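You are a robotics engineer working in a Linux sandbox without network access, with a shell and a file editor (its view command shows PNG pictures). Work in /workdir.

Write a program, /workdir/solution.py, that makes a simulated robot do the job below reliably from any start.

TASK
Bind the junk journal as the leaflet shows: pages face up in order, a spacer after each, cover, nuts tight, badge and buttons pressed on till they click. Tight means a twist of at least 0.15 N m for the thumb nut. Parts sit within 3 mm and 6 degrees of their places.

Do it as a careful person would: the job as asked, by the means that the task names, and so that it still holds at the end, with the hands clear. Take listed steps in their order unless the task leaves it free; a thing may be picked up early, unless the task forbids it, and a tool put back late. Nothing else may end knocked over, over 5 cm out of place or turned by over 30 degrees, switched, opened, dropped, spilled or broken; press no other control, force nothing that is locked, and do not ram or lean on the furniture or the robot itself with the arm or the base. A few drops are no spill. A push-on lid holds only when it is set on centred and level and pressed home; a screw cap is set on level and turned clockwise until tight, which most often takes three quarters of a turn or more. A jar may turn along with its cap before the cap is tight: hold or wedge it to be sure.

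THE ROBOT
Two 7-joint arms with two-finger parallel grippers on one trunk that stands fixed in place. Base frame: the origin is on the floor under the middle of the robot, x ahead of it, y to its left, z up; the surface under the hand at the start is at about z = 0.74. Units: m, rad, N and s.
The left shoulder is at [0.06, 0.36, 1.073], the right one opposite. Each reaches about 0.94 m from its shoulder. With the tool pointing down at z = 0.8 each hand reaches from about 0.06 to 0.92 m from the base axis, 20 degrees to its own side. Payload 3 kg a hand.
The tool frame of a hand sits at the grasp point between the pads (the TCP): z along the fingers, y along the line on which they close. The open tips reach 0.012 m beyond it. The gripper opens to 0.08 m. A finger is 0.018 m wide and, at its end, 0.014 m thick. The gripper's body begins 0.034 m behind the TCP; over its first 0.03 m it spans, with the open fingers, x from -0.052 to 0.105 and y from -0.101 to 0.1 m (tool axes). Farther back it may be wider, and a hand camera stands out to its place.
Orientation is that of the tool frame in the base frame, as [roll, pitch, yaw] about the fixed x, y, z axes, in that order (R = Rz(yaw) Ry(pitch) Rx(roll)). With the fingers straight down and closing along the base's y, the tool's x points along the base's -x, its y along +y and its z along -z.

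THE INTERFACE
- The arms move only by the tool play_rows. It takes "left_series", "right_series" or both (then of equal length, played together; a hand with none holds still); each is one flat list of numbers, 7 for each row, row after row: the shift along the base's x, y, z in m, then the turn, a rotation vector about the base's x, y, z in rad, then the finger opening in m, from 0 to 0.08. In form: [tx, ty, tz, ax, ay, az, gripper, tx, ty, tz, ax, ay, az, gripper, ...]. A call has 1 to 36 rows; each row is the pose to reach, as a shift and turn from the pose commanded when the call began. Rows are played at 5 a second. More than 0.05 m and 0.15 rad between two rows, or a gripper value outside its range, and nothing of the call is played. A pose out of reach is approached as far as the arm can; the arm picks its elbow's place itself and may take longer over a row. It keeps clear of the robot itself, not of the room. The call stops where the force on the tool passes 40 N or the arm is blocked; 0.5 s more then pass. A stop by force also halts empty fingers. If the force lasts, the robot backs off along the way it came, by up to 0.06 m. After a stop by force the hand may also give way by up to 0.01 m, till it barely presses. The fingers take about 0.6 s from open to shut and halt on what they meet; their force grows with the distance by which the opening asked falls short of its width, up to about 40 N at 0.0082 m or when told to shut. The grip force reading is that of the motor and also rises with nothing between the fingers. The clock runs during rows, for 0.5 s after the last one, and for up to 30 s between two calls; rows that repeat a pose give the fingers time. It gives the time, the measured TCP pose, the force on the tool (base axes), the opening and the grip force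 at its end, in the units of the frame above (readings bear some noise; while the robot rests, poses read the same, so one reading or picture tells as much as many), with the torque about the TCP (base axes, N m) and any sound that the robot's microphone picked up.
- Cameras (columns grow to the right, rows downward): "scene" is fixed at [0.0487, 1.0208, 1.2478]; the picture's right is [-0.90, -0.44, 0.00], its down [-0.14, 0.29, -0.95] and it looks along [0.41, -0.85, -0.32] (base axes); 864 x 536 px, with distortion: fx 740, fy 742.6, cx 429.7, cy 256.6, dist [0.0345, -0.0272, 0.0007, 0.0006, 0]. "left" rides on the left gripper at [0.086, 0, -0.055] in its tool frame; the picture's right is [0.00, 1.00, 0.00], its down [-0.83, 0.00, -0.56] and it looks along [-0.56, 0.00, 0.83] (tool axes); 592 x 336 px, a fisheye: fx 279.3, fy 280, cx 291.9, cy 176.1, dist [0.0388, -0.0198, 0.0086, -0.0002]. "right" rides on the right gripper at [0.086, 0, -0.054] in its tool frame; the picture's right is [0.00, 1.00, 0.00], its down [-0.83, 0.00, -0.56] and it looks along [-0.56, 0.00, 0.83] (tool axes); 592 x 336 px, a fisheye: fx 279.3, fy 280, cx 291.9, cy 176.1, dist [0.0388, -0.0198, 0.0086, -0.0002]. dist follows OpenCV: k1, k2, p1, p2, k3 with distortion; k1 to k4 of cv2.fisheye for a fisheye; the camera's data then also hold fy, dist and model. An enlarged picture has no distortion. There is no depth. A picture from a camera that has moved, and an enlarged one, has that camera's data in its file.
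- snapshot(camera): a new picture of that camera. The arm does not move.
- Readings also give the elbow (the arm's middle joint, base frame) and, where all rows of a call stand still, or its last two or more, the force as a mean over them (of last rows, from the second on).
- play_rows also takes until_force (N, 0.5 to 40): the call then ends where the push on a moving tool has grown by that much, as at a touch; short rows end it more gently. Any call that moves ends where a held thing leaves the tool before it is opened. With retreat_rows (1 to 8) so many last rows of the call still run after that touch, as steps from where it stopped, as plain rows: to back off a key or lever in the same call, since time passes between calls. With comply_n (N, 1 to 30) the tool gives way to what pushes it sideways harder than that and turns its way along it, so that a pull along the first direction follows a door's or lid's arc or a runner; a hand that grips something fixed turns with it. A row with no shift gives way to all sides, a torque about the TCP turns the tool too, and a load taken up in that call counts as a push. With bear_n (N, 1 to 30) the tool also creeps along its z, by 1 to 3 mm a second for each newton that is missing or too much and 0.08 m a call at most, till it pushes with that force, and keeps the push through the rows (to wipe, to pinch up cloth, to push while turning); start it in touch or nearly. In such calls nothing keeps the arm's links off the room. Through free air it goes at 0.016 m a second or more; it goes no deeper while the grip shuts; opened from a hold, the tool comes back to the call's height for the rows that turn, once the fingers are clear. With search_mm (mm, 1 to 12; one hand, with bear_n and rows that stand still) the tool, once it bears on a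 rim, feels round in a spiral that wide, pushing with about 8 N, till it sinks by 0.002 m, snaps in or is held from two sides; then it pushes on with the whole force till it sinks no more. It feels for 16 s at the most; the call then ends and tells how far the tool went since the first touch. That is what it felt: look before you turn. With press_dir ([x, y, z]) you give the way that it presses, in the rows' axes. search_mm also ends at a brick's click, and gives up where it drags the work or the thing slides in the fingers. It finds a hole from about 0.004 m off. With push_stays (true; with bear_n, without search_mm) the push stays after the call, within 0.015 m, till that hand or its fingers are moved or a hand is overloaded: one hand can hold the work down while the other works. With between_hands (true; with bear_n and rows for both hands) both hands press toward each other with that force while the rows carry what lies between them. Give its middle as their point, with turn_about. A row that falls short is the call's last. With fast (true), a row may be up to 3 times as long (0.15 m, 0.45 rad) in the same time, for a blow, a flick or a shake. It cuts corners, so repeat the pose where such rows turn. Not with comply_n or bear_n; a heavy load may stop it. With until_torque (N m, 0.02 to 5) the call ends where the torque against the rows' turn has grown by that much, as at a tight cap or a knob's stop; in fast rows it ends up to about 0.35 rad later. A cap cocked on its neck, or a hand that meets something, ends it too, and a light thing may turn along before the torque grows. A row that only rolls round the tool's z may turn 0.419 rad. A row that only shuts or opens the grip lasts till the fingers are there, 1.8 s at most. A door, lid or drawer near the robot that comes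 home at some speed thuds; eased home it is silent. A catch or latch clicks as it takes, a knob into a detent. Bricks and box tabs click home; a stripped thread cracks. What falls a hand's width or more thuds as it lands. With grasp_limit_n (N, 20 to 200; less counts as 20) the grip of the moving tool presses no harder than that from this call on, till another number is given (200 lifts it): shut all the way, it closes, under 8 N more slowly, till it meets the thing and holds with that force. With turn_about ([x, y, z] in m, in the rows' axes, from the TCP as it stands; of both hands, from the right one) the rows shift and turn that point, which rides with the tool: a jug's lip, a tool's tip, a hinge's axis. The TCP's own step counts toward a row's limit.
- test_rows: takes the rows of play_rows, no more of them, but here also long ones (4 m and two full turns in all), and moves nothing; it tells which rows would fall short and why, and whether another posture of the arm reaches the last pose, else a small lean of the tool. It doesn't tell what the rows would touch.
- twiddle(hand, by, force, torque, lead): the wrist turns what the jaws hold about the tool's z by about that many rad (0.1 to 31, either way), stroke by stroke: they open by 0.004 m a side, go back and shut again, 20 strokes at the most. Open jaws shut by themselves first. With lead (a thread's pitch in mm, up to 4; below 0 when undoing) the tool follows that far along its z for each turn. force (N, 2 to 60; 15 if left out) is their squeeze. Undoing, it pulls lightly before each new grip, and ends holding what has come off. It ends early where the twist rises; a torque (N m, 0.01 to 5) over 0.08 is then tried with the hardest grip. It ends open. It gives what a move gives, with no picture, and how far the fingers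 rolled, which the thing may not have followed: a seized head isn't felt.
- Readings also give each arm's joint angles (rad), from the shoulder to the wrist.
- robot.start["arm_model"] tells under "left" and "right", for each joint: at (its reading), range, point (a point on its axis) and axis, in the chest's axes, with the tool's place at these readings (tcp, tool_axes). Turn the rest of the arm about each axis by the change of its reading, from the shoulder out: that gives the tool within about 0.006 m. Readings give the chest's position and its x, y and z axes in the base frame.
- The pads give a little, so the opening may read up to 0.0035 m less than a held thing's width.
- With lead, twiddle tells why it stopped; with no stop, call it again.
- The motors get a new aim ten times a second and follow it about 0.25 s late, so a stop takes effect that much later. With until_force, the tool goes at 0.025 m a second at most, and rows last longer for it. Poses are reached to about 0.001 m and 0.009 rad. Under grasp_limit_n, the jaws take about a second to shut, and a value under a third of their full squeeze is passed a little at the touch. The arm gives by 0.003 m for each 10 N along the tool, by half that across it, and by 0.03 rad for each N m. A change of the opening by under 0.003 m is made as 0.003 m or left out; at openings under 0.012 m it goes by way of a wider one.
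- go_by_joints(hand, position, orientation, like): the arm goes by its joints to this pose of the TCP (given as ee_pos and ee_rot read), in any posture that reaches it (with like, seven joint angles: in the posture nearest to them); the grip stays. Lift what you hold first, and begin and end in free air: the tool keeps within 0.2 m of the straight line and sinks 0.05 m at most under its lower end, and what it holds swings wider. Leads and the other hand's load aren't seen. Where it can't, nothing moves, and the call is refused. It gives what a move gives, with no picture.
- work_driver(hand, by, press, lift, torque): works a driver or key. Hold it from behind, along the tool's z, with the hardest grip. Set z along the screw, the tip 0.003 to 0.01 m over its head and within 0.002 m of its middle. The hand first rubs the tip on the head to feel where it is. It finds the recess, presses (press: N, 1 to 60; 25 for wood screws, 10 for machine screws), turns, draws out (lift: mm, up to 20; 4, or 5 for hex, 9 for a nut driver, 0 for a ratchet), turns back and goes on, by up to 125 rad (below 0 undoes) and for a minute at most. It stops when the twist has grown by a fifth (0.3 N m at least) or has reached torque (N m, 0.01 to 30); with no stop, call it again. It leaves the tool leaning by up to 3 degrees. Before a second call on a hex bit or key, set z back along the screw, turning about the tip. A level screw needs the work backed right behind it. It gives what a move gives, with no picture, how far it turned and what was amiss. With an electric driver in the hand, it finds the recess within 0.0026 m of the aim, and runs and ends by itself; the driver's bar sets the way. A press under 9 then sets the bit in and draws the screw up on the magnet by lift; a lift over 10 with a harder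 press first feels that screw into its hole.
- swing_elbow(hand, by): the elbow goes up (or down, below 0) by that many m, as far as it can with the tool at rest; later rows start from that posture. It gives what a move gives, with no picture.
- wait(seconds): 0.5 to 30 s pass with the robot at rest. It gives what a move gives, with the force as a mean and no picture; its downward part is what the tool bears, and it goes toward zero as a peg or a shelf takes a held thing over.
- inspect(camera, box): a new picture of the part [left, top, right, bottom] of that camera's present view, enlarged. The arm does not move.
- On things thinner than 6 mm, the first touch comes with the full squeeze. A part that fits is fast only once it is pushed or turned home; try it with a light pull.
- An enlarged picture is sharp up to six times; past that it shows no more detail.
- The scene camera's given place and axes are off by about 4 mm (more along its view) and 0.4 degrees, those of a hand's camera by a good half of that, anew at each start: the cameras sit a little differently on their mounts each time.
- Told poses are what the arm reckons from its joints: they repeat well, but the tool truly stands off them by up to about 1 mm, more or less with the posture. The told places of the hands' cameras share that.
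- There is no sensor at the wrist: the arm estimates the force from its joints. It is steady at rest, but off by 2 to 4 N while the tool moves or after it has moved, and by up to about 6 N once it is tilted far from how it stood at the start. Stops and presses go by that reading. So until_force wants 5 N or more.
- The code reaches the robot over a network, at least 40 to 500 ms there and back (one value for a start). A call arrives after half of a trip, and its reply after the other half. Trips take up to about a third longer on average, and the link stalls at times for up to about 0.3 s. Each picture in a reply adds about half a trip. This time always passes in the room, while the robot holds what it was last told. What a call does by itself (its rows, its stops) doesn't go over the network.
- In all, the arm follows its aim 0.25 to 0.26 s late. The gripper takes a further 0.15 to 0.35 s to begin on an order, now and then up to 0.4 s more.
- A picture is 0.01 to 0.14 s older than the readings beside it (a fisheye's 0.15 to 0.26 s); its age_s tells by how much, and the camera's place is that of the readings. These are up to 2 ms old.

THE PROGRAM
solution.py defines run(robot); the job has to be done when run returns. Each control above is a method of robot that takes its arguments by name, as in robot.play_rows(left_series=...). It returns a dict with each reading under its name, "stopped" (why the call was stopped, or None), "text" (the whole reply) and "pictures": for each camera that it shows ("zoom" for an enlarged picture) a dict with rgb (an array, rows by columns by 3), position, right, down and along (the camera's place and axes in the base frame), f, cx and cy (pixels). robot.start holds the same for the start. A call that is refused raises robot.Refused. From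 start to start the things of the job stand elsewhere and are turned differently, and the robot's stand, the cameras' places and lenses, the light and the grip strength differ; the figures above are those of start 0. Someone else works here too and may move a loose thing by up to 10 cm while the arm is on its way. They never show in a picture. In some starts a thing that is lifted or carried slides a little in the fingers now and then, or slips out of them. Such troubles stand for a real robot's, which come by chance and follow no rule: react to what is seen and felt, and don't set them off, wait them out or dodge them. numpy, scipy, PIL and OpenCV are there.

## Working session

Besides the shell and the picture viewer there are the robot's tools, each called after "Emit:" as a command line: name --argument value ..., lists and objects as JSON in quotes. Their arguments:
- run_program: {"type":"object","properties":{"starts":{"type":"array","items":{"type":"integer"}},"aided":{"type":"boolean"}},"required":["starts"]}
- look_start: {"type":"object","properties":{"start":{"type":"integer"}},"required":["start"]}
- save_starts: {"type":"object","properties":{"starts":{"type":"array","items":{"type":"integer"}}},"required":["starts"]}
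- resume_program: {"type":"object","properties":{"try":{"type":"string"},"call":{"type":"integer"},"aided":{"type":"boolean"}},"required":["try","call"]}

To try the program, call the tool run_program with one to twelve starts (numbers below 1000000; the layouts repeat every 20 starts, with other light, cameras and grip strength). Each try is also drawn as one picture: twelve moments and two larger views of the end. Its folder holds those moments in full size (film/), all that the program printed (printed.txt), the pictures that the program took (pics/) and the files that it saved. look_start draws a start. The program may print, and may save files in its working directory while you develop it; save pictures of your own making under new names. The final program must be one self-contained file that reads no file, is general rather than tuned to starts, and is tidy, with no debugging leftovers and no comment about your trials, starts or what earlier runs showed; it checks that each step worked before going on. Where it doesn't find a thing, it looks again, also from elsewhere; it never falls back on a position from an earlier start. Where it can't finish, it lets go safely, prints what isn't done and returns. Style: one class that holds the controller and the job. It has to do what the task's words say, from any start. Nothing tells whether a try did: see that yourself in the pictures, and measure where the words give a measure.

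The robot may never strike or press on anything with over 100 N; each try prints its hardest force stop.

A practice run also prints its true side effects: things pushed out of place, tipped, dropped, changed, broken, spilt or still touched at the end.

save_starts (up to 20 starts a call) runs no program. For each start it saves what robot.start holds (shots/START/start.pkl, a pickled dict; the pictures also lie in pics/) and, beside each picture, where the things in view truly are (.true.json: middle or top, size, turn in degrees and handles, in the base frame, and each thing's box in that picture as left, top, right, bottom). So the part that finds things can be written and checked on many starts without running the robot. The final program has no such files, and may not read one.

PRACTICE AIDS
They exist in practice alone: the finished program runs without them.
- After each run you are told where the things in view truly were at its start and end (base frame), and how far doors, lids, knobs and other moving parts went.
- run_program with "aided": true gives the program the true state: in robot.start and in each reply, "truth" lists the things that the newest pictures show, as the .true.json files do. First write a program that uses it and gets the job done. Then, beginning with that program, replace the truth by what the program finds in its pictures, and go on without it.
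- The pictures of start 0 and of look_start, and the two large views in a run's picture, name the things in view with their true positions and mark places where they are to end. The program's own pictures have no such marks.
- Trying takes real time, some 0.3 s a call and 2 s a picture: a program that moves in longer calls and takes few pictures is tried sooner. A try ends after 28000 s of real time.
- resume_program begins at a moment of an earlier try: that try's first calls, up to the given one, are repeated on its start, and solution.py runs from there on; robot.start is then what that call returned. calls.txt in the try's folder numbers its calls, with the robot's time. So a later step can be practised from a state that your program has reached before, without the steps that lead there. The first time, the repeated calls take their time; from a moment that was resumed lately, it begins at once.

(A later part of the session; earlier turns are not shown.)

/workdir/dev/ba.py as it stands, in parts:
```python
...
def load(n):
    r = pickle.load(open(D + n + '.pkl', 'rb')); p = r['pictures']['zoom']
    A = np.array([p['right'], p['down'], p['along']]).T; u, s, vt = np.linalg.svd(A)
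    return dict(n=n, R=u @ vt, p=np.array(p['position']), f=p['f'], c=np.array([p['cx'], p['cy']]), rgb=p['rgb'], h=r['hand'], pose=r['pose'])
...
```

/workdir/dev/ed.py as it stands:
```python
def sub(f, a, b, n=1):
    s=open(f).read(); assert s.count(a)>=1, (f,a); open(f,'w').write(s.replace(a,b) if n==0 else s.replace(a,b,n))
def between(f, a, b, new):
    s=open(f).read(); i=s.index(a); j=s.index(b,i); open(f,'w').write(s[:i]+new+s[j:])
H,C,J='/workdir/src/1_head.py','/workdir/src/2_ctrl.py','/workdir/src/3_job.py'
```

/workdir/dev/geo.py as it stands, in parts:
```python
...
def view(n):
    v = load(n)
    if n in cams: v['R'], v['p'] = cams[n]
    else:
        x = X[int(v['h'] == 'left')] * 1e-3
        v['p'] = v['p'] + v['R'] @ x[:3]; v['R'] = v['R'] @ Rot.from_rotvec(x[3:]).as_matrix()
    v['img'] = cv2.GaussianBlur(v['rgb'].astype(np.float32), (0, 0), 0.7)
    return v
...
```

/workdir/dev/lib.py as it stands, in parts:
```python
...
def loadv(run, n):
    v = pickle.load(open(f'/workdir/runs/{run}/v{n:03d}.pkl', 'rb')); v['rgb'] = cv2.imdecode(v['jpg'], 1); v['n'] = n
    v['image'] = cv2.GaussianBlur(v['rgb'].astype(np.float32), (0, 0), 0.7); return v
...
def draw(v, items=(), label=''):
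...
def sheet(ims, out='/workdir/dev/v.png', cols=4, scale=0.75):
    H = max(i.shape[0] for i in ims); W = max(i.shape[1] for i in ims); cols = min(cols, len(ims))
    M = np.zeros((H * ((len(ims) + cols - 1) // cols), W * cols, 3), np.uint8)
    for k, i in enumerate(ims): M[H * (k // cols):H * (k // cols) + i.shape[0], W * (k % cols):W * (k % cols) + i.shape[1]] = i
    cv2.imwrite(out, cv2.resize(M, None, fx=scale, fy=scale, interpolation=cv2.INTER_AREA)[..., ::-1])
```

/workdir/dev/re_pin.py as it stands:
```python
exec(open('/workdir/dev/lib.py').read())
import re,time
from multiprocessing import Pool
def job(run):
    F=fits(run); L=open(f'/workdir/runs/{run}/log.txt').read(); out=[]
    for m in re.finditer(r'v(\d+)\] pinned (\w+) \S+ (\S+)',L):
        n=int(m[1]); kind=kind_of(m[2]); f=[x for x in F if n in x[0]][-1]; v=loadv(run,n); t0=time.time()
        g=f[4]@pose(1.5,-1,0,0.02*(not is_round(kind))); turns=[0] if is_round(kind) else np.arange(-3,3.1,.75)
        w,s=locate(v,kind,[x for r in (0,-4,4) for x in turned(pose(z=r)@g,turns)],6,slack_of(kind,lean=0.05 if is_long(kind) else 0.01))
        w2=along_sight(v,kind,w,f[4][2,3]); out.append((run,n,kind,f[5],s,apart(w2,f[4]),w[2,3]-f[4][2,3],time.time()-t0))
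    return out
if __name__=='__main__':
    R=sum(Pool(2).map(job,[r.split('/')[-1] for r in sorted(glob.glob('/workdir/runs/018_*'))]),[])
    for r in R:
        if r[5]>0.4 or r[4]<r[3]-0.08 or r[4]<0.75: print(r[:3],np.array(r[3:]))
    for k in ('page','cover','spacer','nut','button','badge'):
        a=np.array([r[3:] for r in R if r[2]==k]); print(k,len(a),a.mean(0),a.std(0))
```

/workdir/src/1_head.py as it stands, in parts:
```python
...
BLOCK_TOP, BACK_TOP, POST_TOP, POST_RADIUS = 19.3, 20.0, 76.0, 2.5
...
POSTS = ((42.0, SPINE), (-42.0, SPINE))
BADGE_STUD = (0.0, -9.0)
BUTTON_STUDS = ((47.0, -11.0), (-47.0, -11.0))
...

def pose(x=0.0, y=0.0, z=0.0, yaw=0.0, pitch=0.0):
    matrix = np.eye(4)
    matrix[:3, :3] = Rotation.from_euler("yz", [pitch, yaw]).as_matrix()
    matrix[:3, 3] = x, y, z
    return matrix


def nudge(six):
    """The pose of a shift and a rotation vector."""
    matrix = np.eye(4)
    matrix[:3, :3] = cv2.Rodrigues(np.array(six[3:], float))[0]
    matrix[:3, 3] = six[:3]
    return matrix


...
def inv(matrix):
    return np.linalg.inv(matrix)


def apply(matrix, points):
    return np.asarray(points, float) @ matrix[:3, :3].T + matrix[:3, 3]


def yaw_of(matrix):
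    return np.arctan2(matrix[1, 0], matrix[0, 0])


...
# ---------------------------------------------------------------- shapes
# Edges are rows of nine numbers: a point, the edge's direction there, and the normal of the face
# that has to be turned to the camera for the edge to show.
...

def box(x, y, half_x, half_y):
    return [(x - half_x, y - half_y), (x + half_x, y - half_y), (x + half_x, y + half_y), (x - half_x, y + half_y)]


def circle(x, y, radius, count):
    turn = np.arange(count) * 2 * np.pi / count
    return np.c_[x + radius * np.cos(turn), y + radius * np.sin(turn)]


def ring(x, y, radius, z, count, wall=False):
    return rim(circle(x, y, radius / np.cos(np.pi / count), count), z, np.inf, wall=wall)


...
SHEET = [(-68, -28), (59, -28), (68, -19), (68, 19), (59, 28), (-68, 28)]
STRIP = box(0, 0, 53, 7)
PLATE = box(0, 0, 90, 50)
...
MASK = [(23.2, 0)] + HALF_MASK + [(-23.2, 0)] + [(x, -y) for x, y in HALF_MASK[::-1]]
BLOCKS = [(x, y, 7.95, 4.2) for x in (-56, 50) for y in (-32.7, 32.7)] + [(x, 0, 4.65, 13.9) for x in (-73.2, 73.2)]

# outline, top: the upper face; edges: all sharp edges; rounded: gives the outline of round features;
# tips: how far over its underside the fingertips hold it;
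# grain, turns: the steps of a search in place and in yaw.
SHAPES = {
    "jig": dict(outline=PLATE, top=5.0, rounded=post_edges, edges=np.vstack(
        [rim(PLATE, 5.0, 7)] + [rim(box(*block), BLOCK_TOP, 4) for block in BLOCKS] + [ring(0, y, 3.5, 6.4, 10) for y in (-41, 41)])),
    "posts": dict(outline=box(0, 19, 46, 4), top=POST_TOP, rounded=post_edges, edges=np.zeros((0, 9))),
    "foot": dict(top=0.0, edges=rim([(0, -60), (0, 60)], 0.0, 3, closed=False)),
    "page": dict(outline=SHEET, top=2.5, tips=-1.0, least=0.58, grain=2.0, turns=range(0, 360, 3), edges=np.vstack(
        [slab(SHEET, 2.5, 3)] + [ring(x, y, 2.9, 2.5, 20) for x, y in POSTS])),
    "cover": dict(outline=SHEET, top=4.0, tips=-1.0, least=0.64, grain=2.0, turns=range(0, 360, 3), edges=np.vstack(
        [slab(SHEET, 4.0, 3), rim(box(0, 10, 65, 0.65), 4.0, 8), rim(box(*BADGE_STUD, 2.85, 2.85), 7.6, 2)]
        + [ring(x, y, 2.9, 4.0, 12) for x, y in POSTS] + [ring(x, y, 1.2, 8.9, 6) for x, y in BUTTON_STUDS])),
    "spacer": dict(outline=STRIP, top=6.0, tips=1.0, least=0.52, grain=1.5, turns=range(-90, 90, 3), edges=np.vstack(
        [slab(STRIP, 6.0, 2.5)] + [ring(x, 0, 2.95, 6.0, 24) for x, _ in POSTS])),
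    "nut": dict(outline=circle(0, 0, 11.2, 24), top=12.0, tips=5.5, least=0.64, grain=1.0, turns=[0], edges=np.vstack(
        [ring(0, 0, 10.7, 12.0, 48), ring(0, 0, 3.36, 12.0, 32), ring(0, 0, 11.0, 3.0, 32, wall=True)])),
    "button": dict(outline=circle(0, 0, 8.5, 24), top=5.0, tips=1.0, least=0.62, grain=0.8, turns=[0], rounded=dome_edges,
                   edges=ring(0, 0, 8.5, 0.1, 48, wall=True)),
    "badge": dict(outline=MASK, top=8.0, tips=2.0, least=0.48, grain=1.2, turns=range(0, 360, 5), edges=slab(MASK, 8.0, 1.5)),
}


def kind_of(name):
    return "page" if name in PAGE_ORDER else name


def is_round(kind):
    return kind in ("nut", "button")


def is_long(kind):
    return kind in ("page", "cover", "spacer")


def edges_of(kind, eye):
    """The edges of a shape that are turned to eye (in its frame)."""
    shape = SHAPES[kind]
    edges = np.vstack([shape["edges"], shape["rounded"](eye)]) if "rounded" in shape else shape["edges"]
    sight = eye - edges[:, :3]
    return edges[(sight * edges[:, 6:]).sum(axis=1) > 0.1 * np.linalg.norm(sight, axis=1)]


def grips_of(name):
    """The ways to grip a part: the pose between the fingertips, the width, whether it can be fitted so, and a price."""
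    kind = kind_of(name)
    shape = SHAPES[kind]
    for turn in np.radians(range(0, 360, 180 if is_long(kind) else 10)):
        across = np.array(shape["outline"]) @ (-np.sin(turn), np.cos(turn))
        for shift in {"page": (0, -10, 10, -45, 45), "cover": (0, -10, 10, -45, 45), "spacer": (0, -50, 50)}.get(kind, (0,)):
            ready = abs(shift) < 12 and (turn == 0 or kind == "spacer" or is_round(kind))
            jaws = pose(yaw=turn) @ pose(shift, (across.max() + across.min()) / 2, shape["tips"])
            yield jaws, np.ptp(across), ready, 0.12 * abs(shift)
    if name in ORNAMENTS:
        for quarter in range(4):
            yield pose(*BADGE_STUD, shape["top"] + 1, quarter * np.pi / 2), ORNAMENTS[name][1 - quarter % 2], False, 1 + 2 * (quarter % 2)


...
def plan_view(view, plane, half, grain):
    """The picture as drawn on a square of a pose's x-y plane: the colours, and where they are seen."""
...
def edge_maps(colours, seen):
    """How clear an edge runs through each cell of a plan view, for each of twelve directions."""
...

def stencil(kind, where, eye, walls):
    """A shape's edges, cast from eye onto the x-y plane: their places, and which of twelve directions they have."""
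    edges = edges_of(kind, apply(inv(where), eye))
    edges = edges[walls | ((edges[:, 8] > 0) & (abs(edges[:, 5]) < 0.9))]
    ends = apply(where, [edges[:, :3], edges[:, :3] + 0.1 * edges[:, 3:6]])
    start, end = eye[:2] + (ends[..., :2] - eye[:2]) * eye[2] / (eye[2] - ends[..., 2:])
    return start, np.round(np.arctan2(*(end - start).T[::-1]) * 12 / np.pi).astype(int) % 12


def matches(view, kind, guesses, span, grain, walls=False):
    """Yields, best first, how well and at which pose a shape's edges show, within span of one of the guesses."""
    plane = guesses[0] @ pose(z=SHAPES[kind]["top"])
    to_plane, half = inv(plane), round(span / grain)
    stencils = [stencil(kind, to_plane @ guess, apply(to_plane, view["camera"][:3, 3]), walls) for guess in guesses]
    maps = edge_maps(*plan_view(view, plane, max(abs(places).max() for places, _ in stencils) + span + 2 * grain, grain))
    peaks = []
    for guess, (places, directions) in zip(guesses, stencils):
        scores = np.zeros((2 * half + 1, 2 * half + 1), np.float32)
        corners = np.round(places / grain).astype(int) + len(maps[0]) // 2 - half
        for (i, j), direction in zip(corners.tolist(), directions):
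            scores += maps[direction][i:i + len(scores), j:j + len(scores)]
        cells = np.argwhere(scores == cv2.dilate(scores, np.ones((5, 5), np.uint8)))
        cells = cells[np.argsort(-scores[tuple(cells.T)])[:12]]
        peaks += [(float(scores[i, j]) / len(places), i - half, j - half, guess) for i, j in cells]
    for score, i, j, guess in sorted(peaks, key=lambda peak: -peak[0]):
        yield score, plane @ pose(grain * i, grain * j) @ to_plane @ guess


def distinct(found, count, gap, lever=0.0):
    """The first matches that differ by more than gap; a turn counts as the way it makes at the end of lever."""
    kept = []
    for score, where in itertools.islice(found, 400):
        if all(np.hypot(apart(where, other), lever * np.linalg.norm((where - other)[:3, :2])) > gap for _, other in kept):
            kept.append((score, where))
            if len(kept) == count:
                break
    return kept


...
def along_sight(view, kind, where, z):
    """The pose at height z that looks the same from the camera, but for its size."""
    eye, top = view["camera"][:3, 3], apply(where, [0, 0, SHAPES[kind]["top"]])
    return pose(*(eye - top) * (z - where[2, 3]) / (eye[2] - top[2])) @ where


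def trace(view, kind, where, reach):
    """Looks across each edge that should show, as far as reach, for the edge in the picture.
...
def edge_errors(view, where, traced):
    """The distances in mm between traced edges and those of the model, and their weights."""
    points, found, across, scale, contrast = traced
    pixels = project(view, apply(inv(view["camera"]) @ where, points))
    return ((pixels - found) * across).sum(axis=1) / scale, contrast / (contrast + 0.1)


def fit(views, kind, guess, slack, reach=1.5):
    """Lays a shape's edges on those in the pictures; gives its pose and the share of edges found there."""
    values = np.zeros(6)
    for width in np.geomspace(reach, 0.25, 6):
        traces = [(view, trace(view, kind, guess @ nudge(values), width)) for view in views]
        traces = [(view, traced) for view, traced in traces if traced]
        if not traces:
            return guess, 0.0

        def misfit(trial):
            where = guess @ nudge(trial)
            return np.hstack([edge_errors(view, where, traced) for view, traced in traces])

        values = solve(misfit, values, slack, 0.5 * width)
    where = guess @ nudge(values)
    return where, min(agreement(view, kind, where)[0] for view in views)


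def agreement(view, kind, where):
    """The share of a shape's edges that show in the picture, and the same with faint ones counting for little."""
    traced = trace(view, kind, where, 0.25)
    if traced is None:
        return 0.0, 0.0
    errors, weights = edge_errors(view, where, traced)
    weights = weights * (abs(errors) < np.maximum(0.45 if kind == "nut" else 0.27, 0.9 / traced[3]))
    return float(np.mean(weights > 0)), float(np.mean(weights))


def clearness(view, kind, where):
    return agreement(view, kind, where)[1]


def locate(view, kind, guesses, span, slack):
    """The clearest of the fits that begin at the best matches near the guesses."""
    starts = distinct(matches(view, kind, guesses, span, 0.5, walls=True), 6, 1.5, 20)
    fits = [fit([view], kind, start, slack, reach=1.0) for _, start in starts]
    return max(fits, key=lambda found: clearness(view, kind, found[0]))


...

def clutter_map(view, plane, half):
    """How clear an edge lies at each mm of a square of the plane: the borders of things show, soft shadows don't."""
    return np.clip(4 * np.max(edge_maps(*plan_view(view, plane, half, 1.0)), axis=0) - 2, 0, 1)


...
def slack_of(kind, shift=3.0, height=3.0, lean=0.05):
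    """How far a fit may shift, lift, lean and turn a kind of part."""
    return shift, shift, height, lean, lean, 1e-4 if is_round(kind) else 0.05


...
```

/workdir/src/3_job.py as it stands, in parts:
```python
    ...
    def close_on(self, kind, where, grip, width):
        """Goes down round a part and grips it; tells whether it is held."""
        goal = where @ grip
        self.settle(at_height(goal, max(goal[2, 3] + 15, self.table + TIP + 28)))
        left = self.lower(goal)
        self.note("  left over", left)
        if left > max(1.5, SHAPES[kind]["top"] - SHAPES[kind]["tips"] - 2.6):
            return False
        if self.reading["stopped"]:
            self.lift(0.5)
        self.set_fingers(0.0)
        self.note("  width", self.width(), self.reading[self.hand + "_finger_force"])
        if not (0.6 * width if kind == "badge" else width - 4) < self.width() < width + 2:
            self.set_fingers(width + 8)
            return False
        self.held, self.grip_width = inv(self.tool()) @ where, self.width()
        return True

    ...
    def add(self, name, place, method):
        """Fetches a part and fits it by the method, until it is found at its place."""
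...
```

View /workdir/dev/v.png

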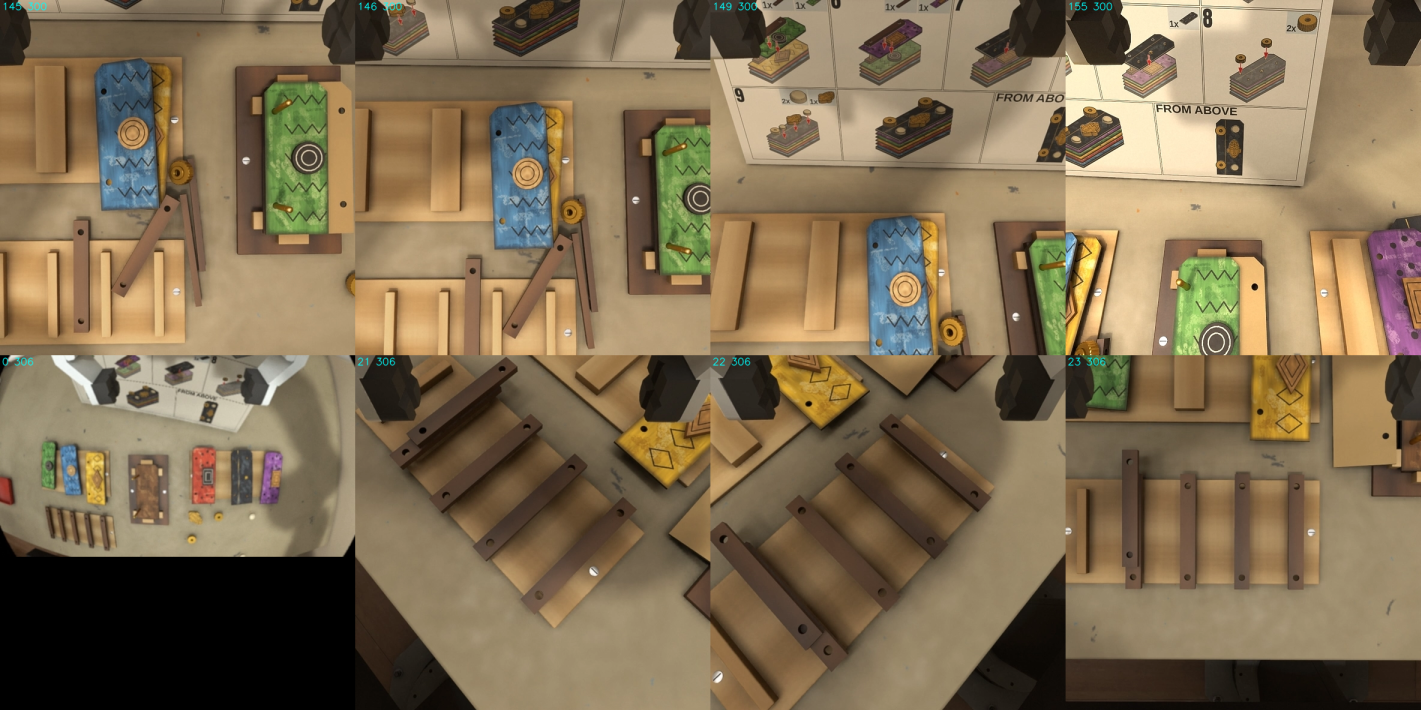

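View /workdir/runs/019_start306/film.png

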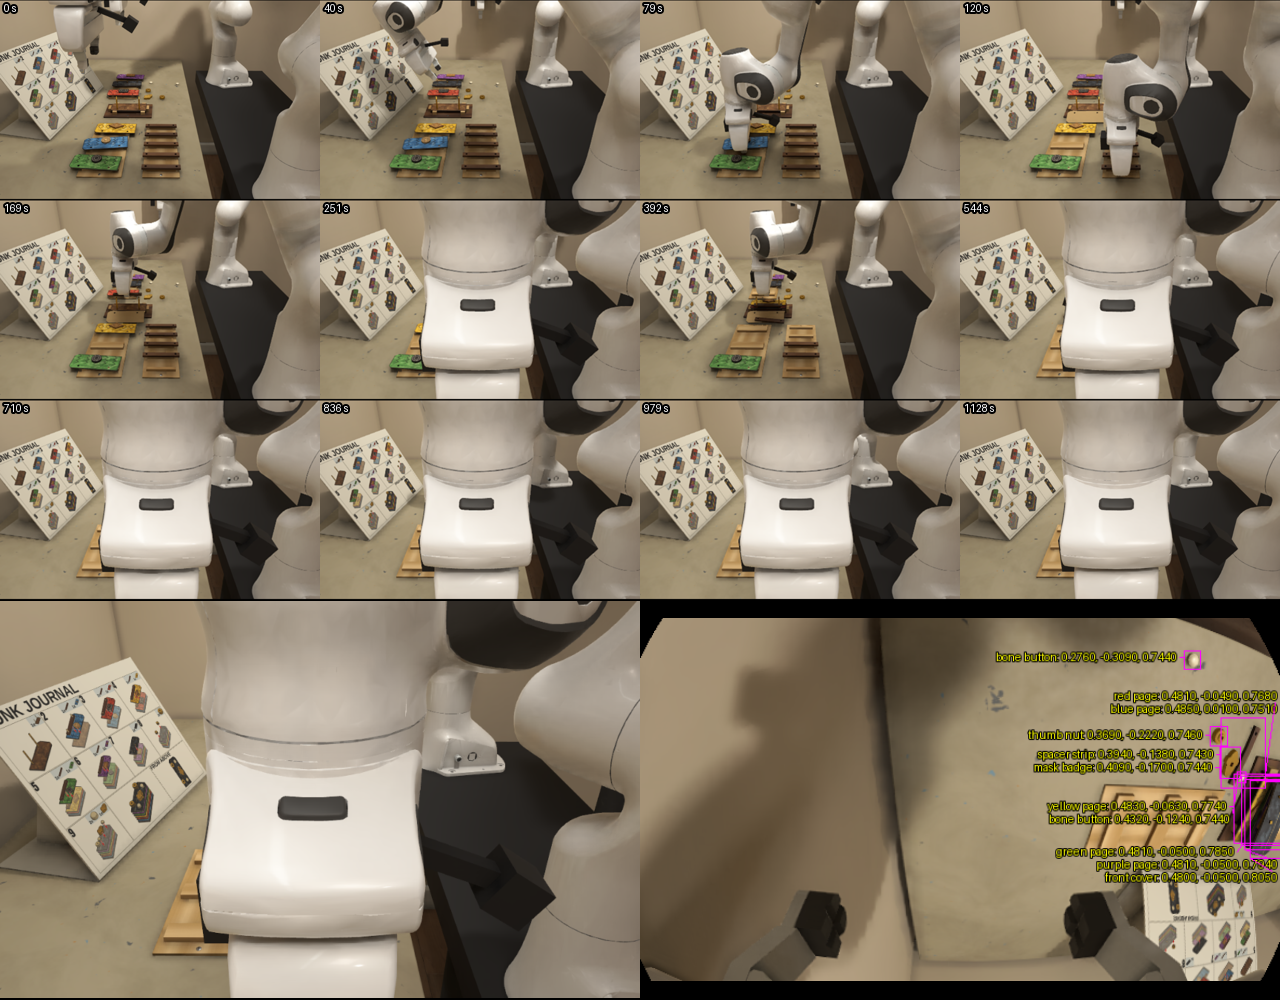

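```bash
cd /workdir; python3 - <<'E'
exec(open('/workdir/dev/ed.py').read())
between(H,'# Edges are rows of nine','def box(','''# Edges are rows of twelve numbers: a point, the edge's direction there, and two normals, of which
# one has to be turned to the camera for the edge to show.

def rim(corners, z, step, face=1, wall=False):
    """Edge samples round an anticlockwise polygon: a face that is turned up (1) or down (-1), and may have a wall."""
    corners = np.array(corners, float)
    rows = []
    for a, b in zip(corners, np.roll(corners, -1, axis=0)):
        length = np.linalg.norm(b - a)
        along = (b - a) / length
        count = max(1, round(length / step))
        for i in range(count):
            other = (along[1], -along[0], 0) if wall and len(rows) % 2 else (0, 0, face)
            rows.append((*(a + (b - a) * (i + 0.5) / count), z, *along, 0, 0, 0, face, *other))
    return np.array(rows)


''')
between(H,'def ring(','SHEET =','''def ring(x, y, radius, z, count, face=1, wall=False):
    return rim(circle(x, y, radius / np.cos(np.pi / count), count), z, np.inf, face, wall)


def slab(corners, height, step, holes=(), count=20):
    return np.vstack([edges for z, face in ((height, 1), (0.0, -1))
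                      for edges in [rim(corners, z, step, face, wall=True)] + [ring(x, y, 2.92, z, count, face) for x, y in holes]])


def sight_axes(eye, middle):
    """The direction from a point to eye, the level one across it, and the one that looks up."""
    sight = (eye - middle) / np.linalg.norm(eye - middle)
    across = np.cross([0, 0, 1], sight + 1e-6)
    across /= np.linalg.norm(across)
    return sight, across, np.cross(sight, across)


def flanks(eye, top, radius, length):
    """The two sides of an upright cylinder, as seen from eye, unless that is nearly along it."""
    sight, across, up = sight_axes(eye, np.array(top))
    return [(*(top + side * radius * across - [0, 0, drop]), 0, 0, 1, *sight, *sight)
            for drop in np.arange(0.5, length, 1 / max(up[2], 0.1)) for side in (-1, 1) if up[2] > 0.3]


def post_edges(eye):
    """The outline of the two round-tipped posts, as seen from eye."""
    rows = []
    for x, y in POSTS:
        ball = np.array([x, y, POST_TOP - POST_RADIUS])
        sight, across, up = sight_axes(eye, ball)
        rows += flanks(eye, ball, POST_RADIUS, 10)
        for turn in np.linspace(0.2, np.pi - 0.2, 8):
            out = np.cos(turn) * across + np.sin(turn) * up
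            rows.append((*(ball + POST_RADIUS * out), *np.cross(sight, out), *sight, *sight))
    return rows


def nut_edges(eye):
    return flanks(eye, [0, 0, 11.5], 11.1, 8)


def button_edges(eye):
    """A button's sides, its upper rim where the dome doesn't hide it, and the dome where that stands out."""
    middle, axes = np.array([0, 0, 5.0]), np.array([7.7, 7.7, 4.0])
    sight, across, up = sight_axes(eye, middle)
    points, ray = (BUTTON_RIM[:, :3] - middle) / axes, sight / axes / np.linalg.norm(sight / axes)
    hidden = (points @ ray < 0) & (np.linalg.norm(np.cross(points, ray), axis=1) < 1) & (sight[2] > 0)
    rows = list(BUTTON_RIM[~hidden]) + flanks(eye, middle, 8.5, 5)
    for turn in np.linspace(0.1, np.pi - 0.1, 20):
        out = np.cos(turn) * across + np.sin(turn) * up
        point = axes ** 2 * out / np.linalg.norm(axes * out)
        if point @ out > 8.5 * np.linalg.norm(out[:2]):
            rows.append((*(middle + point), *np.cross(sight, out), *sight, *sight))
    return rows


BUTTON_RIM = ring(0, 0, 8.5, 5.0, 48, wall=True)
''')
between(H,'# outline, top: the upper face','def kind_of','''# outline, top: the upper face; edges: all sharp edges; rounded: gives the outline of round features;
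# waist: the height at which it is gripped; bite: how far the fingertips reach beyond that;
# least, grain, turns: the score that counts as a sighting, and the steps of a search in place and in yaw.
SHAPES = {
    "jig": dict(outline=PLATE, top=5.0, rounded=post_edges, edges=np.vstack(
        [rim(PLATE, 5.0, 7)] + [rim(box(*block), BLOCK_TOP, 4) for block in BLOCKS] + [ring(0, y, 3.5, 6.4, 10) for y in (-41, 41)])),
    "posts": dict(outline=box(0, 19, 46, 4), top=POST_TOP, rounded=post_edges, edges=np.zeros((0, 12))),
    "foot": dict(top=0.0, edges=rim([(0, -60), (0, 60)], 0.0, 6)),
    "page": dict(outline=SHEET, top=2.5, waist=1.25, bite=2.25, least=0.58, grain=2.0, turns=range(0, 360, 3),
                 edges=slab(SHEET, 2.5, 3, POSTS)),
    "cover": dict(outline=SHEET, top=4.0, waist=2.0, bite=3.0, least=0.64, grain=2.0, turns=range(0, 360, 3), edges=np.vstack(
        [slab(SHEET, 4.0, 3, POSTS, 12), rim(box(0, 10, 65, 0.65), 4.0, 8), rim(box(*BADGE_STUD, 2.85, 2.85), 7.6, 2)]
        + [ring(x, y, 1.2, 8.9, 6) for x, y in BUTTON_STUDS])),
    "spacer": dict(outline=STRIP, top=6.0, waist=3.0, bite=2.0, least=0.52, grain=1.5, turns=range(-90, 90, 3),
                   edges=slab(STRIP, 6.0, 2.5, [(x, 0) for x, _ in POSTS], 24)),
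    "nut": dict(outline=circle(0, 0, 11.2, 24), top=12.0, waist=7.5, bite=2.0, least=0.64, grain=1.0, turns=[0], rounded=nut_edges,
                edges=np.vstack([ring(0, 0, 10.7, 12.0, 48, wall=True), ring(0, 0, 3.36, 12.0, 32), ring(0, 0, 10.9, 3.0, 56, -1, wall=True),
                                 ring(0, 0, 6.2, 0.0, 36, -1), ring(0, 0, 3.3, 0.0, 24, -1)])),
    "button": dict(outline=circle(0, 0, 8.5, 24), top=5.0, waist=2.5, bite=1.5, least=0.62, grain=0.8, turns=[0], rounded=button_edges,
                   edges=np.vstack([ring(0, 0, 8.45, 0.1, 64, -1, wall=True), ring(0, 0, 2.75, 0.0, 24, -1)])),
    "badge": dict(outline=MASK, top=8.0, waist=4.0, bite=2.0, least=0.48, grain=1.2, turns=range(0, 360, 5),
                  edges=np.vstack([slab(MASK, 8.0, 1.5), rim(box(0, 0, 3.45, 3.45), 0.0, 1.0, -1)])),
}


''')
between(H,'    edges = np.vstack([shape["edges"], shape["rounded"]','def grips_of','''    edges = np.vstack([shape["edges"], np.reshape(shape["rounded"](eye), (-1, 12))]) if "rounded" in shape else shape["edges"]
    sight = eye - edges[:, :3]
    facing = np.maximum((sight * edges[:, 6:9]).sum(axis=1), (sight * edges[:, 9:]).sum(axis=1))
    return edges[facing > 0.1 * np.linalg.norm(sight, axis=1)]


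def middle_of(kind, where):
    return apply(where, [0, 0, SHAPES[kind]["top"] / 2])


def posed(kind, middle, rotation):
    return pose(*middle) @ rotation @ pose(z=-SHAPES[kind]["top"] / 2)


def attitudes(kind, yaws, tilts):
    """A part turned by each of yaws and tipped by each of tilts (degrees): a long one about its length, others any way."""
    sides = circle(0, 0, 1, 2 if is_long(kind) else 12 if is_round(kind) else 8)
    return [pose(yaw=yaw) @ nudge([0, 0, 0, *(np.radians(tilt) * side), 0])
            for tilt in tilts for side in sides[:None if tilt % 180 else 1] for yaw in np.radians(yaws)]


''')
between(H,'def stencil(','def distinct','''def stencil(kind, where, eye, walls):
    """A shape's edges, cast from eye onto the x-y plane: their places, and which of twelve directions they have."""
    edges = edges_of(kind, apply(inv(where), eye))
    edges = edges[walls | ((edges[:, 8] > 0) & (abs(edges[:, 5]) < 0.9))]
    ends = apply(where, [edges[:, :3], edges[:, :3] + 0.1 * edges[:, 3:6]])
    start, end = eye[:2] + (ends[..., :2] - eye[:2]) * eye[2] / (eye[2] - ends[..., 2:])
    return start, np.round(np.arctan2(*(end - start).T[::-1]) * 12 / np.pi).astype(int) % 12


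def matches(view, kind, guesses, span, grain, walls=False):
    """Yields, best first, how well and at which pose a shape's edges show, within span of one of the guesses."""
    plane, half = pose(*apply(guesses[0], [0, 0, SHAPES[kind]["top"]])), round(span / grain)
    eye = view["camera"][:3, 3] - plane[:3, 3]
    stencils = [stencil(kind, pose(*-plane[:3, 3]) @ guess, eye, walls) for guess in guesses]
    maps = edge_maps(*plan_view(view, plane, max(abs(places).max() for places, _ in stencils) + span + 2 * grain, grain))
    peaks = []
    for guess, (places, directions) in zip(guesses, stencils):
        scores = np.zeros((2 * half + 1, 2 * half + 1), np.float32)
        corners = np.round(places / grain).astype(int) + len(maps[0]) // 2 - half
        for (i, j), direction in zip(corners.tolist(), directions):
            scores += maps[direction][i:i + len(scores), j:j + len(scores)]
        cells = np.argwhere(scores == cv2.dilate(scores, np.ones((5, 5), np.uint8)))
        cells = cells[np.argsort(-scores[tuple(cells.T)])[:12]]
        peaks += [(float(scores[i, j]) / len(places), i - half, j - half, guess) for i, j in cells]
    for score, i, j, guess in sorted(peaks, key=lambda peak: -peak[0]):
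        step = grain * (1 - (guess[2, 3] - guesses[0][2, 3]) / eye[2])
        yield score, pose(step * i, step * j) @ guess


''')
sub(H,'''def pose(x=0.0, y=0.0, z=0.0, yaw=0.0, pitch=0.0):
    matrix = np.eye(4)
    matrix[:3, :3] = Rotation.from_euler("yz", [pitch, yaw]).as_matrix()
    matrix[:3, 3] = x, y, z
    return matrix
''','''def pose(x=0.0, y=0.0, z=0.0, yaw=0.0, pitch=0.0):
    (cos_y, cos_p), (sin_y, sin_p) = np.cos([yaw, pitch]), np.sin([yaw, pitch])
    return np.array([[cos_y * cos_p, -sin_y, cos_y * sin_p, x], [sin_y * cos_p, cos_y, sin_y * sin_p, y], [-sin_p, 0, cos_p, z], [0, 0, 0, 1]])
''')
between(H,'def agreement(','def locate(','''def agreement(view, kind, where):
    """For each edge that should show, how clearly it does: 0 to 1."""
    traced = trace(view, kind, where, 0.25)
    if traced is None:
        return np.zeros(1)
    errors, weights = edge_errors(view, where, traced)
    return weights * (abs(errors) < np.maximum(0.45 if kind == "nut" else 0.27, 0.9 / traced[3]))


def clearness(view, kind, where):
    return agreement(view, kind, where).mean()


def evidence(views, kind, where):
    """Grows with every edge that shows, and falls with every one that should and doesn't."""
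    return sum((agreement(view, kind, where) - 0.33).sum() for view in views)


''')
sub(H,'min(agreement(view, kind, where)[0] for view in views)','min(np.mean(agreement(view, kind, where) > 0) for view in views)')
sub(H,'''def clutter_map(''','''def suspects(view, kind, middle, span):
    """The poses, best first, of what may be a kind of part in any attitude, within span of a point on the table."""
    shape = SHAPES[kind]
    tilts = {"spacer": (0, 45, 90), "badge": (0, 40, 75)}.get(kind, (0, 25, 40, 52, 65, 78) if is_long(kind) else range(0, 181, 30))
    rotations = attitudes(kind, [0] if is_round(kind) else range(0, 180, 3) if is_long(kind) else range(0, 360, 8), tilts)
    over = pose(*middle)
    found = []
    for z in (6, 22, 45, 68) if is_long(kind) else (8, 62):
        guesses = [posed(kind, apply(over, [0, 0, z]), rotation) for rotation in rotations]
        found += distinct(matches(view, kind, guesses, span, max(shape["grain"], 1.0), walls=True), 12, 8)
    return sorted(found, key=lambda item: -item[0])


def examine(view, kind, rough, table):
    """The fits, best first, of a part in any attitude and at any height on the sight line to a rough pose."""
    yaws = [0] if is_round(kind) else np.degrees(yaw_of(rough)) + np.add.outer((0, 180), (0, -1.5, 1.5) if is_long(kind) else (0, -6, 6)).ravel()
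    rotations = attitudes(kind, yaws, range(0, 181, 12 if is_long(kind) else 15 if is_round(kind) else 22))
    eye, middle = view["camera"][:3, 3], middle_of(kind, rough)
    middles = [eye + (middle - eye) * (eye[2] - table - z) / (eye[2] - middle[2]) for z in (5, 15, 30, 48, 68)]
    guesses = [posed(kind, point, rotation) for point in middles for rotation in rotations]
    starts = distinct(matches(view, kind, guesses, 7, 0.9 if is_long(kind) else 0.5, walls=True), 16, 4, 15)
    fits = [fit([view], kind, start, slack_of(kind, 4, 10, 0.15), reach=2.5 if is_long(kind) else 1.2)[0] for _, start in starts]
    return sorted(fits, key=lambda where: -evidence([view], kind, where))


def triangulate(views, kind, poses, table):
    """The pose that fits two pictures best, starting from poses that fit the first; and its share of edges."""
    fits = []
    for where in poses:
        guesses = [along_sight(views[0], kind, where, where[2, 3] + rise) for rise in sorted(range(-16, 17, 2), key=abs)]
        _, start = next(matches(views[1], kind, guesses, 1.2, 0.6, walls=True))
        fits.append(fit(views, kind, start, slack_of(kind, 3, 3, 0.15), reach=1.5))
    return max(fits, key=lambda found: evidence(views, kind, found[0]))


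def clutter_map(''')
sub(H,'shape["tips"])','shape["waist"] - shape["bite"])')
sub(J,'SHAPES[kind]["tips"]','SHAPES[kind]["waist"] + SHAPES[kind]["bite"]')
E
OMP_NUM_THREADS=1 python3 dev/re_pin.py | tail -14
cat > dev/lost.py <<'E'
exec(open('/workdir/dev/lib.py').read())
import time
from multiprocessing import Pool
NAMES = {'nut': 'thumb nut', 'button': 'bone button', 'badge': 'mask badge', 'spacer': 'spacer strip', 'cover': 'front cover'}
def drops():
    for r in sorted(glob.glob('/workdir/runs/019_*')):
        f=open(r+'/drops.pkl','rb')
        while True:
            try: yield (r.split('/')[-1],)+pickle.load(f)
            except EOFError: break
def tilt_of(w): return np.degrees(np.arccos(np.clip(w[2,2],-1,1)))
def job(d):
    run,name,n0,n1,spot,T=d; kind=kind_of(name); v=loadv(run,n0); out=[]
    mine=[t for t in T if t['name']==NAMES.get(name,name+' page')]
    if not mine: return out
    t=min(mine,key=lambda t: np.hypot(*(np.array(t['centre'][:2])*1000-spot[:2]))); c=np.array(t['centre'])*1000
    if t['tilt']<3 or (kind=='spacer' and abs(apply(inv(v['jig']),c)[1]-19)<3): return out
    t0=time.time(); S=suspects(v,kind,np.r_[spot[:2],v['table']],170); t1=time.time()
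    S=distinct([(s,along_sight(v,kind,w,c[2]-3)) for s,w in S],20,10)
    rank=[i for i,(s,w) in enumerate(S) if np.linalg.norm(middle_of(kind,w)[:2]-c[:2])<9]
    msg=f"{run[-3:]} v{n0} {name} tilt {t['tilt']} z {c[2]-v['table']:.0f} rank {rank[:1]} of {[round(s,2) for s,_ in S[:2]]} {[round(S[i][0],2) for i in rank[:1]]} {t1-t0:.1f}s"
    ims=[]
    if rank and n1>n0:
        a,b=loadv(run,n0+1),loadv(run,n0+2); P=examine(a,kind,S[rank[0]][1],v['table']); t2=time.time()
        w,s=triangulate([a,b],kind,P[:6],v['table'])
        msg+=f" | one {tilt_of(P[0]):.0f} ev {evidence([a],kind,P[0]):.0f} two {tilt_of(w):.0f} err {(middle_of(kind,w)-c).round(0)} share {s:.2f} {t2-t1:.1f}s {time.time()-t2:.1f}s"
        if abs(tilt_of(w)-t['tilt'])>6 and not (kind=='spacer' and abs(180-tilt_of(w)-t['tilt'])<6) or s<0.6: msg+=' BAD'; ims=[draw(a,[(kind,w)],run[-3:]),draw(b,[(kind,w)],run[-3:])]
    print(msg,flush=True); return ims
if __name__=='__main__':
    D=[d for d in drops() if len(sys.argv)<2 or kind_of(d[1]) in sys.argv[1:]]
    I=sum(Pool(2).map(job,D,1),[])
    if I: sheet(I[:20],cols=5,scale=0.5)
E
OMP_NUM_THREADS=1 python3 dev/lost.py
```

```text
('018_start202', 84, 'nut') [0.   0.   0.5  0.   0.19]
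('018_start202', 94, 'badge') [ 0.92  0.96  0.59 -2.64  0.15]
('018_start206', 76, 'nut') [0.92 0.94 0.42 3.97 0.2 ]
('018_start207', 118, 'button') [ 0.4   0.51  0.68 -4.86  0.17]
('018_start207', 123, 'button') [ 0.46  0.49  0.51 -3.56  0.16]
('018_start209', 86, 'badge') [ 0.89  0.92  0.5  -3.34  0.14]
('018_start211', 76, 'nut') [0.99 0.96 0.5  3.68 0.15]
('018_start214', 79, 'nut') [0.95 0.96 0.49 4.86 0.13]
page 51 [ 0.98  0.99  0.03 -0.01  0.21] [0.04 0.02 0.06 0.02 0.03]
cover 10 [0.96 0.97 0.   0.   0.23] [0.01 0.01 0.   0.   0.04]
spacer 54 [0.99 0.99 0.01 0.04 0.19] [0.01 0.01 0.01 0.03 0.03]
nut 21 [0.91 0.92 0.22 1.92 0.17] [0.21 0.21 0.17 1.54 0.03]
button 17 [ 0.88  0.94  0.46 -0.06  0.17] [0.22 0.16 1.04 1.55 0.02]
badge 13 [ 0.92  0.96  0.27 -1.22  0.17] [0.02 0.02 0.15 0.9  0.03]
300 v14 blue tilt 24 z 20 rank [7] of [0.8, 0.79] [0.72] 6.0s | one 24 ev 90 two 24 err [-1. -1. -3.] share 0.96 1.0s 0.4s
300 v30 red tilt 180 z 24 rank [14] of [0.75, 0.75] [0.63] 5.9s | one 180 ev 88 two 180 err [-1.  1.  3.] share 0.99 0.9s 0.6s
300 v63 spacer tilt 15 z 15 rank [] of [0.83, 0.82] [] 2.6s
300 v127 nut tilt 9 z 7 rank [0] of [0.85, 0.85] [0.85] 0.7s | one 10 ev 50 two 10 err [-1.  1.  1.] share 1.00 0.7s 0.3s
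300 v134 nut tilt 149 z 16 rank [13] of [0.85, 0.74] [0.62] 0.7s | one 149 ev 51 two 146 err [-1.  1.  1.] share 0.96 0.7s 0.4s
300 v93 purple tilt 14 z 16 rank [2] of [0.73, 0.68] [0.67] 5.6s | one 14 ev 90 two 14 err [ 0. -0. -3.] share 0.95 0.8s 0.4s
302 v41 red tilt 60 z 55 rank [8] of [0.67, 0.66] [0.6] 5.2s | one 157 ev 21 two 120 err [ 2.  2. -1.] share 0.59 0.7s 0.4s BAD
302 v52 yellow tilt 164 z 5 rank [2] of [0.66, 0.66] [0.64] 5.4s | one 164 ev 75 two 164 err [ 1. -1.  4.] share 0.91 0.7s 0.4s
302 v90 purple tilt 34 z 66 rank [0] of [0.66, 0.62] [0.66] 5.1s | one 21 ev 33 two 35 err [ 1.  0. -3.] share 0.70 1.1s 0.6s
302 v120 nut tilt 167 z 44 rank [0] of [0.87, 0.81] [0.87] 0.8s | one 168 ev 64 two 167 err [ 2. -1. -1.] share 0.96 0.7s 0.3s
302 v103 cover tilt 11 z 16 rank [0] of [0.68, 0.64] [0.68] 7.4s | one 12 ev 108 two 12 err [ 2. -1. -3.] share 0.98 1.3s 0.6s
302 v158 button tilt 180 z 4 rank [0] of [0.87, 0.72] [0.87] 0.9s | one 178 ev 34 two 177 err [ 2. -0.  2.] share 0.79 1.0s 0.3s
302 v128 badge tilt 13 z 48 rank [0] of [0.76, 0.74] [0.76] 5.2s | one 13 ev 49 two 15 err [ 2. -1.  1.] share 0.95 1.3s 0.4s
306 v14 blue tilt 163 z 11 rank [] of [0.69, 0.67] [] 5.1s
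306 v33 red tilt 26 z 64 rank [0] of [0.67, 0.66] [0.67] 6.2s | one 153 ev 45 two 27 err [ 1.  0. -3.] share 0.67 0.7s 0.4s
306 v44 yellow tilt 53 z 55 rank [0] of [0.66, 0.66] [0.66] 5.1s | one 23 ev 35 two 59 err [ 0.  3. -4.] share 0.48 0.7s 0.4s BAD
306 v84 spacer tilt 180 z 3 rank [] of [0.92, 0.92] [] 2.6s
306 v96 purple tilt 32 z 65 rank [0] of [0.68, 0.66] [0.68] 5.1s | one 31 ev 35 two 33 err [ 0.  1. -2.] share 0.61 1.0s 0.4s
306 v114 nut tilt 12 z 7 rank [0] of [0.9, 0.84] [0.9] 0.7s | one 10 ev 45 two 13 err [ 0. -1.  1.] share 0.97 0.7s 0.3s
306 v123 nut tilt 180 z 6 rank [] of [0.63, 0.63] [] 0.7s
306 v107 cover tilt 3 z 62 rank [1] of [0.7, 0.67] [0.67] 7.4s | one 3 ev 66 two 3 err [ 1. -1. -3.] share 0.81 1.2s 0.5s
306 v138 button tilt 180 z 4 rank [0] of [0.86, 0.64] [0.86] 0.6s | one 179 ev 30 two 179 err [1. 0. 2.] share 0.76 0.9s 0.4s
306 v132 badge tilt 180 z 4 rank [0] of [0.8, 0.7] [0.8] 4.4s | one 179 ev 51 two 180 err [ 0. -0.  1.] share 0.93 0.9s 0.3s
308 v14 blue tilt 3 z 19 rank [3] of [0.82, 0.81] [0.78] 5.0s | one 2 ev 81 two 2 err [ 0.  1. -3.] share 0.80 0.9s 0.4s
308 v53 red tilt 92 z 50 rank [0] of [0.7, 0.67] [0.7] 5.3s | one 93 ev 13 two 86 err [-0.  1. -0.] share 0.49 0.7s 0.4s BAD
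308 v73 yellow tilt 24 z 15 rank [12] of [0.84, 0.84] [0.76] 5.1s | one 24 ev 78 two 23 err [ 1. -1. -3.] share 0.80 0.8s 0.4s
308 v106 green tilt 158 z 9 rank [] of [0.82, 0.81] [] 5.1s
308 v123 spacer tilt 16 z 17 rank [] of [0.89, 0.89] [] 2.7s
308 v164 nut tilt 180 z 28 rank [0] of [0.91, 0.71] [0.91] 0.8s | one 177 ev 63 two 176 err [ 1. -0.  1.] share 0.94 0.7s 0.3s
308 v176 nut tilt 90 z 34 rank [1] of [0.87, 0.71] [0.71] 0.7s | one 89 ev 45 two 89 err [ 1. -0.  1.] share 0.92 1.2s 0.6s
308 v134 purple tilt 20 z 20 rank [3] of [0.7, 0.69] [0.66] 5.4s | one 20 ev 56 two 20 err [ 1.  1. -2.] share 0.85 0.8s 0.4s
308 v192 button tilt 180 z 4 rank [] of [0.77, 0.74] [] 0.6s
308 v197 button tilt 90 z 9 rank [] of [0.78, 0.73] [] 0.6s
308 v187 badge tilt 180 z 4 rank [1] of [0.79, 0.79] [0.79] 5.9s | one 180 ev 59 two 179 err [ 0. -0.  1.] share 0.93 1.0s 0.4s
311 v14 blue tilt 61 z 32 rank [0] of [0.7, 0.68] [0.7] 5.5s | one 61 ev 56 two 61 err [ 1. -4. -2.] share 0.74 0.8s 0.5s
311 v20 spacer tilt 3 z 21 rank [] of [0.88, 0.85] [] 3.7s
311 v32 red tilt 7 z 7 rank [0] of [0.76, 0.71] [0.76] 7.3s | one 8 ev 60 two 5 err [ 0. -1. -2.] share 0.79 1.4s 0.4s
311 v58 yellow tilt 8 z 12 rank [0] of [0.71, 0.7] [0.71] 6.5s | one 4 ev 54 two 8 err [ 1. -1. -2.] share 0.82 1.3s 0.5s
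311 v112 spacer tilt 35 z 14 rank [] of [0.84, 0.82] [] 2.9s
311 v89 green tilt 13 z 15 rank [1] of [0.66, 0.64] [0.64] 6.3s | one 13 ev 83 two 13 err [ 1. -0. -2.] share 0.99 1.5s 0.7s
311 v117 cover tilt 21 z 14 rank [0] of [0.65, 0.62] [0.65] 7.5s | one 21 ev 106 two 21 err [-0. -0. -2.] share 0.99 0.8s 0.4s
315 v20 spacer tilt 8 z 22 rank [7] of [0.87, 0.81] [0.79] 2.8s | one 106 ev 5 two 87 err [ -1.  -2. -38.] share 0.39 0.6s 0.3s BAD
315 v14 blue tilt 11 z 16 rank [1] of [0.79, 0.6] [0.6] 8.0s | one 11 ev 70 two 11 err [ 1.  1. -2.] share 0.81 1.2s 0.4s
315 v73 spacer tilt 180 z 3 rank [] of [0.75, 0.75] [] 2.6s
315 v32 red tilt 8 z 27 rank [2] of [0.73, 0.69] [0.65] 8.0s | one 166 ev 37 two 11 err [ 1.  0. -4.] share 0.71 1.5s 0.7s
315 v78 green tilt 10 z 14 rank [0] of [0.7, 0.64] [0.7] 6.1s | one 10 ev 77 two 8 err [ 1.  1. -2.] share 0.74 1.5s 0.5s
315 v122 nut tilt 34 z 28 rank [6] of [0.79, 0.7] [0.69] 0.7s | one 33 ev 30 two 31 err [ 0. -0.  2.] share 0.90 0.7s 0.3s
315 v130 nut tilt 34 z 28 rank [1] of [0.8, 0.74] [0.74] 1.0s | one 31 ev 31 two 30 err [0. 0. 1.] share 0.94 1.0s 0.4s
315 v91 purple tilt 12 z 15 rank [1] of [0.71, 0.71] [0.71] 8.1s | one 12 ev 58 two 12 err [ 1. -1. -2.] share 0.84 1.0s 0.5s
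```

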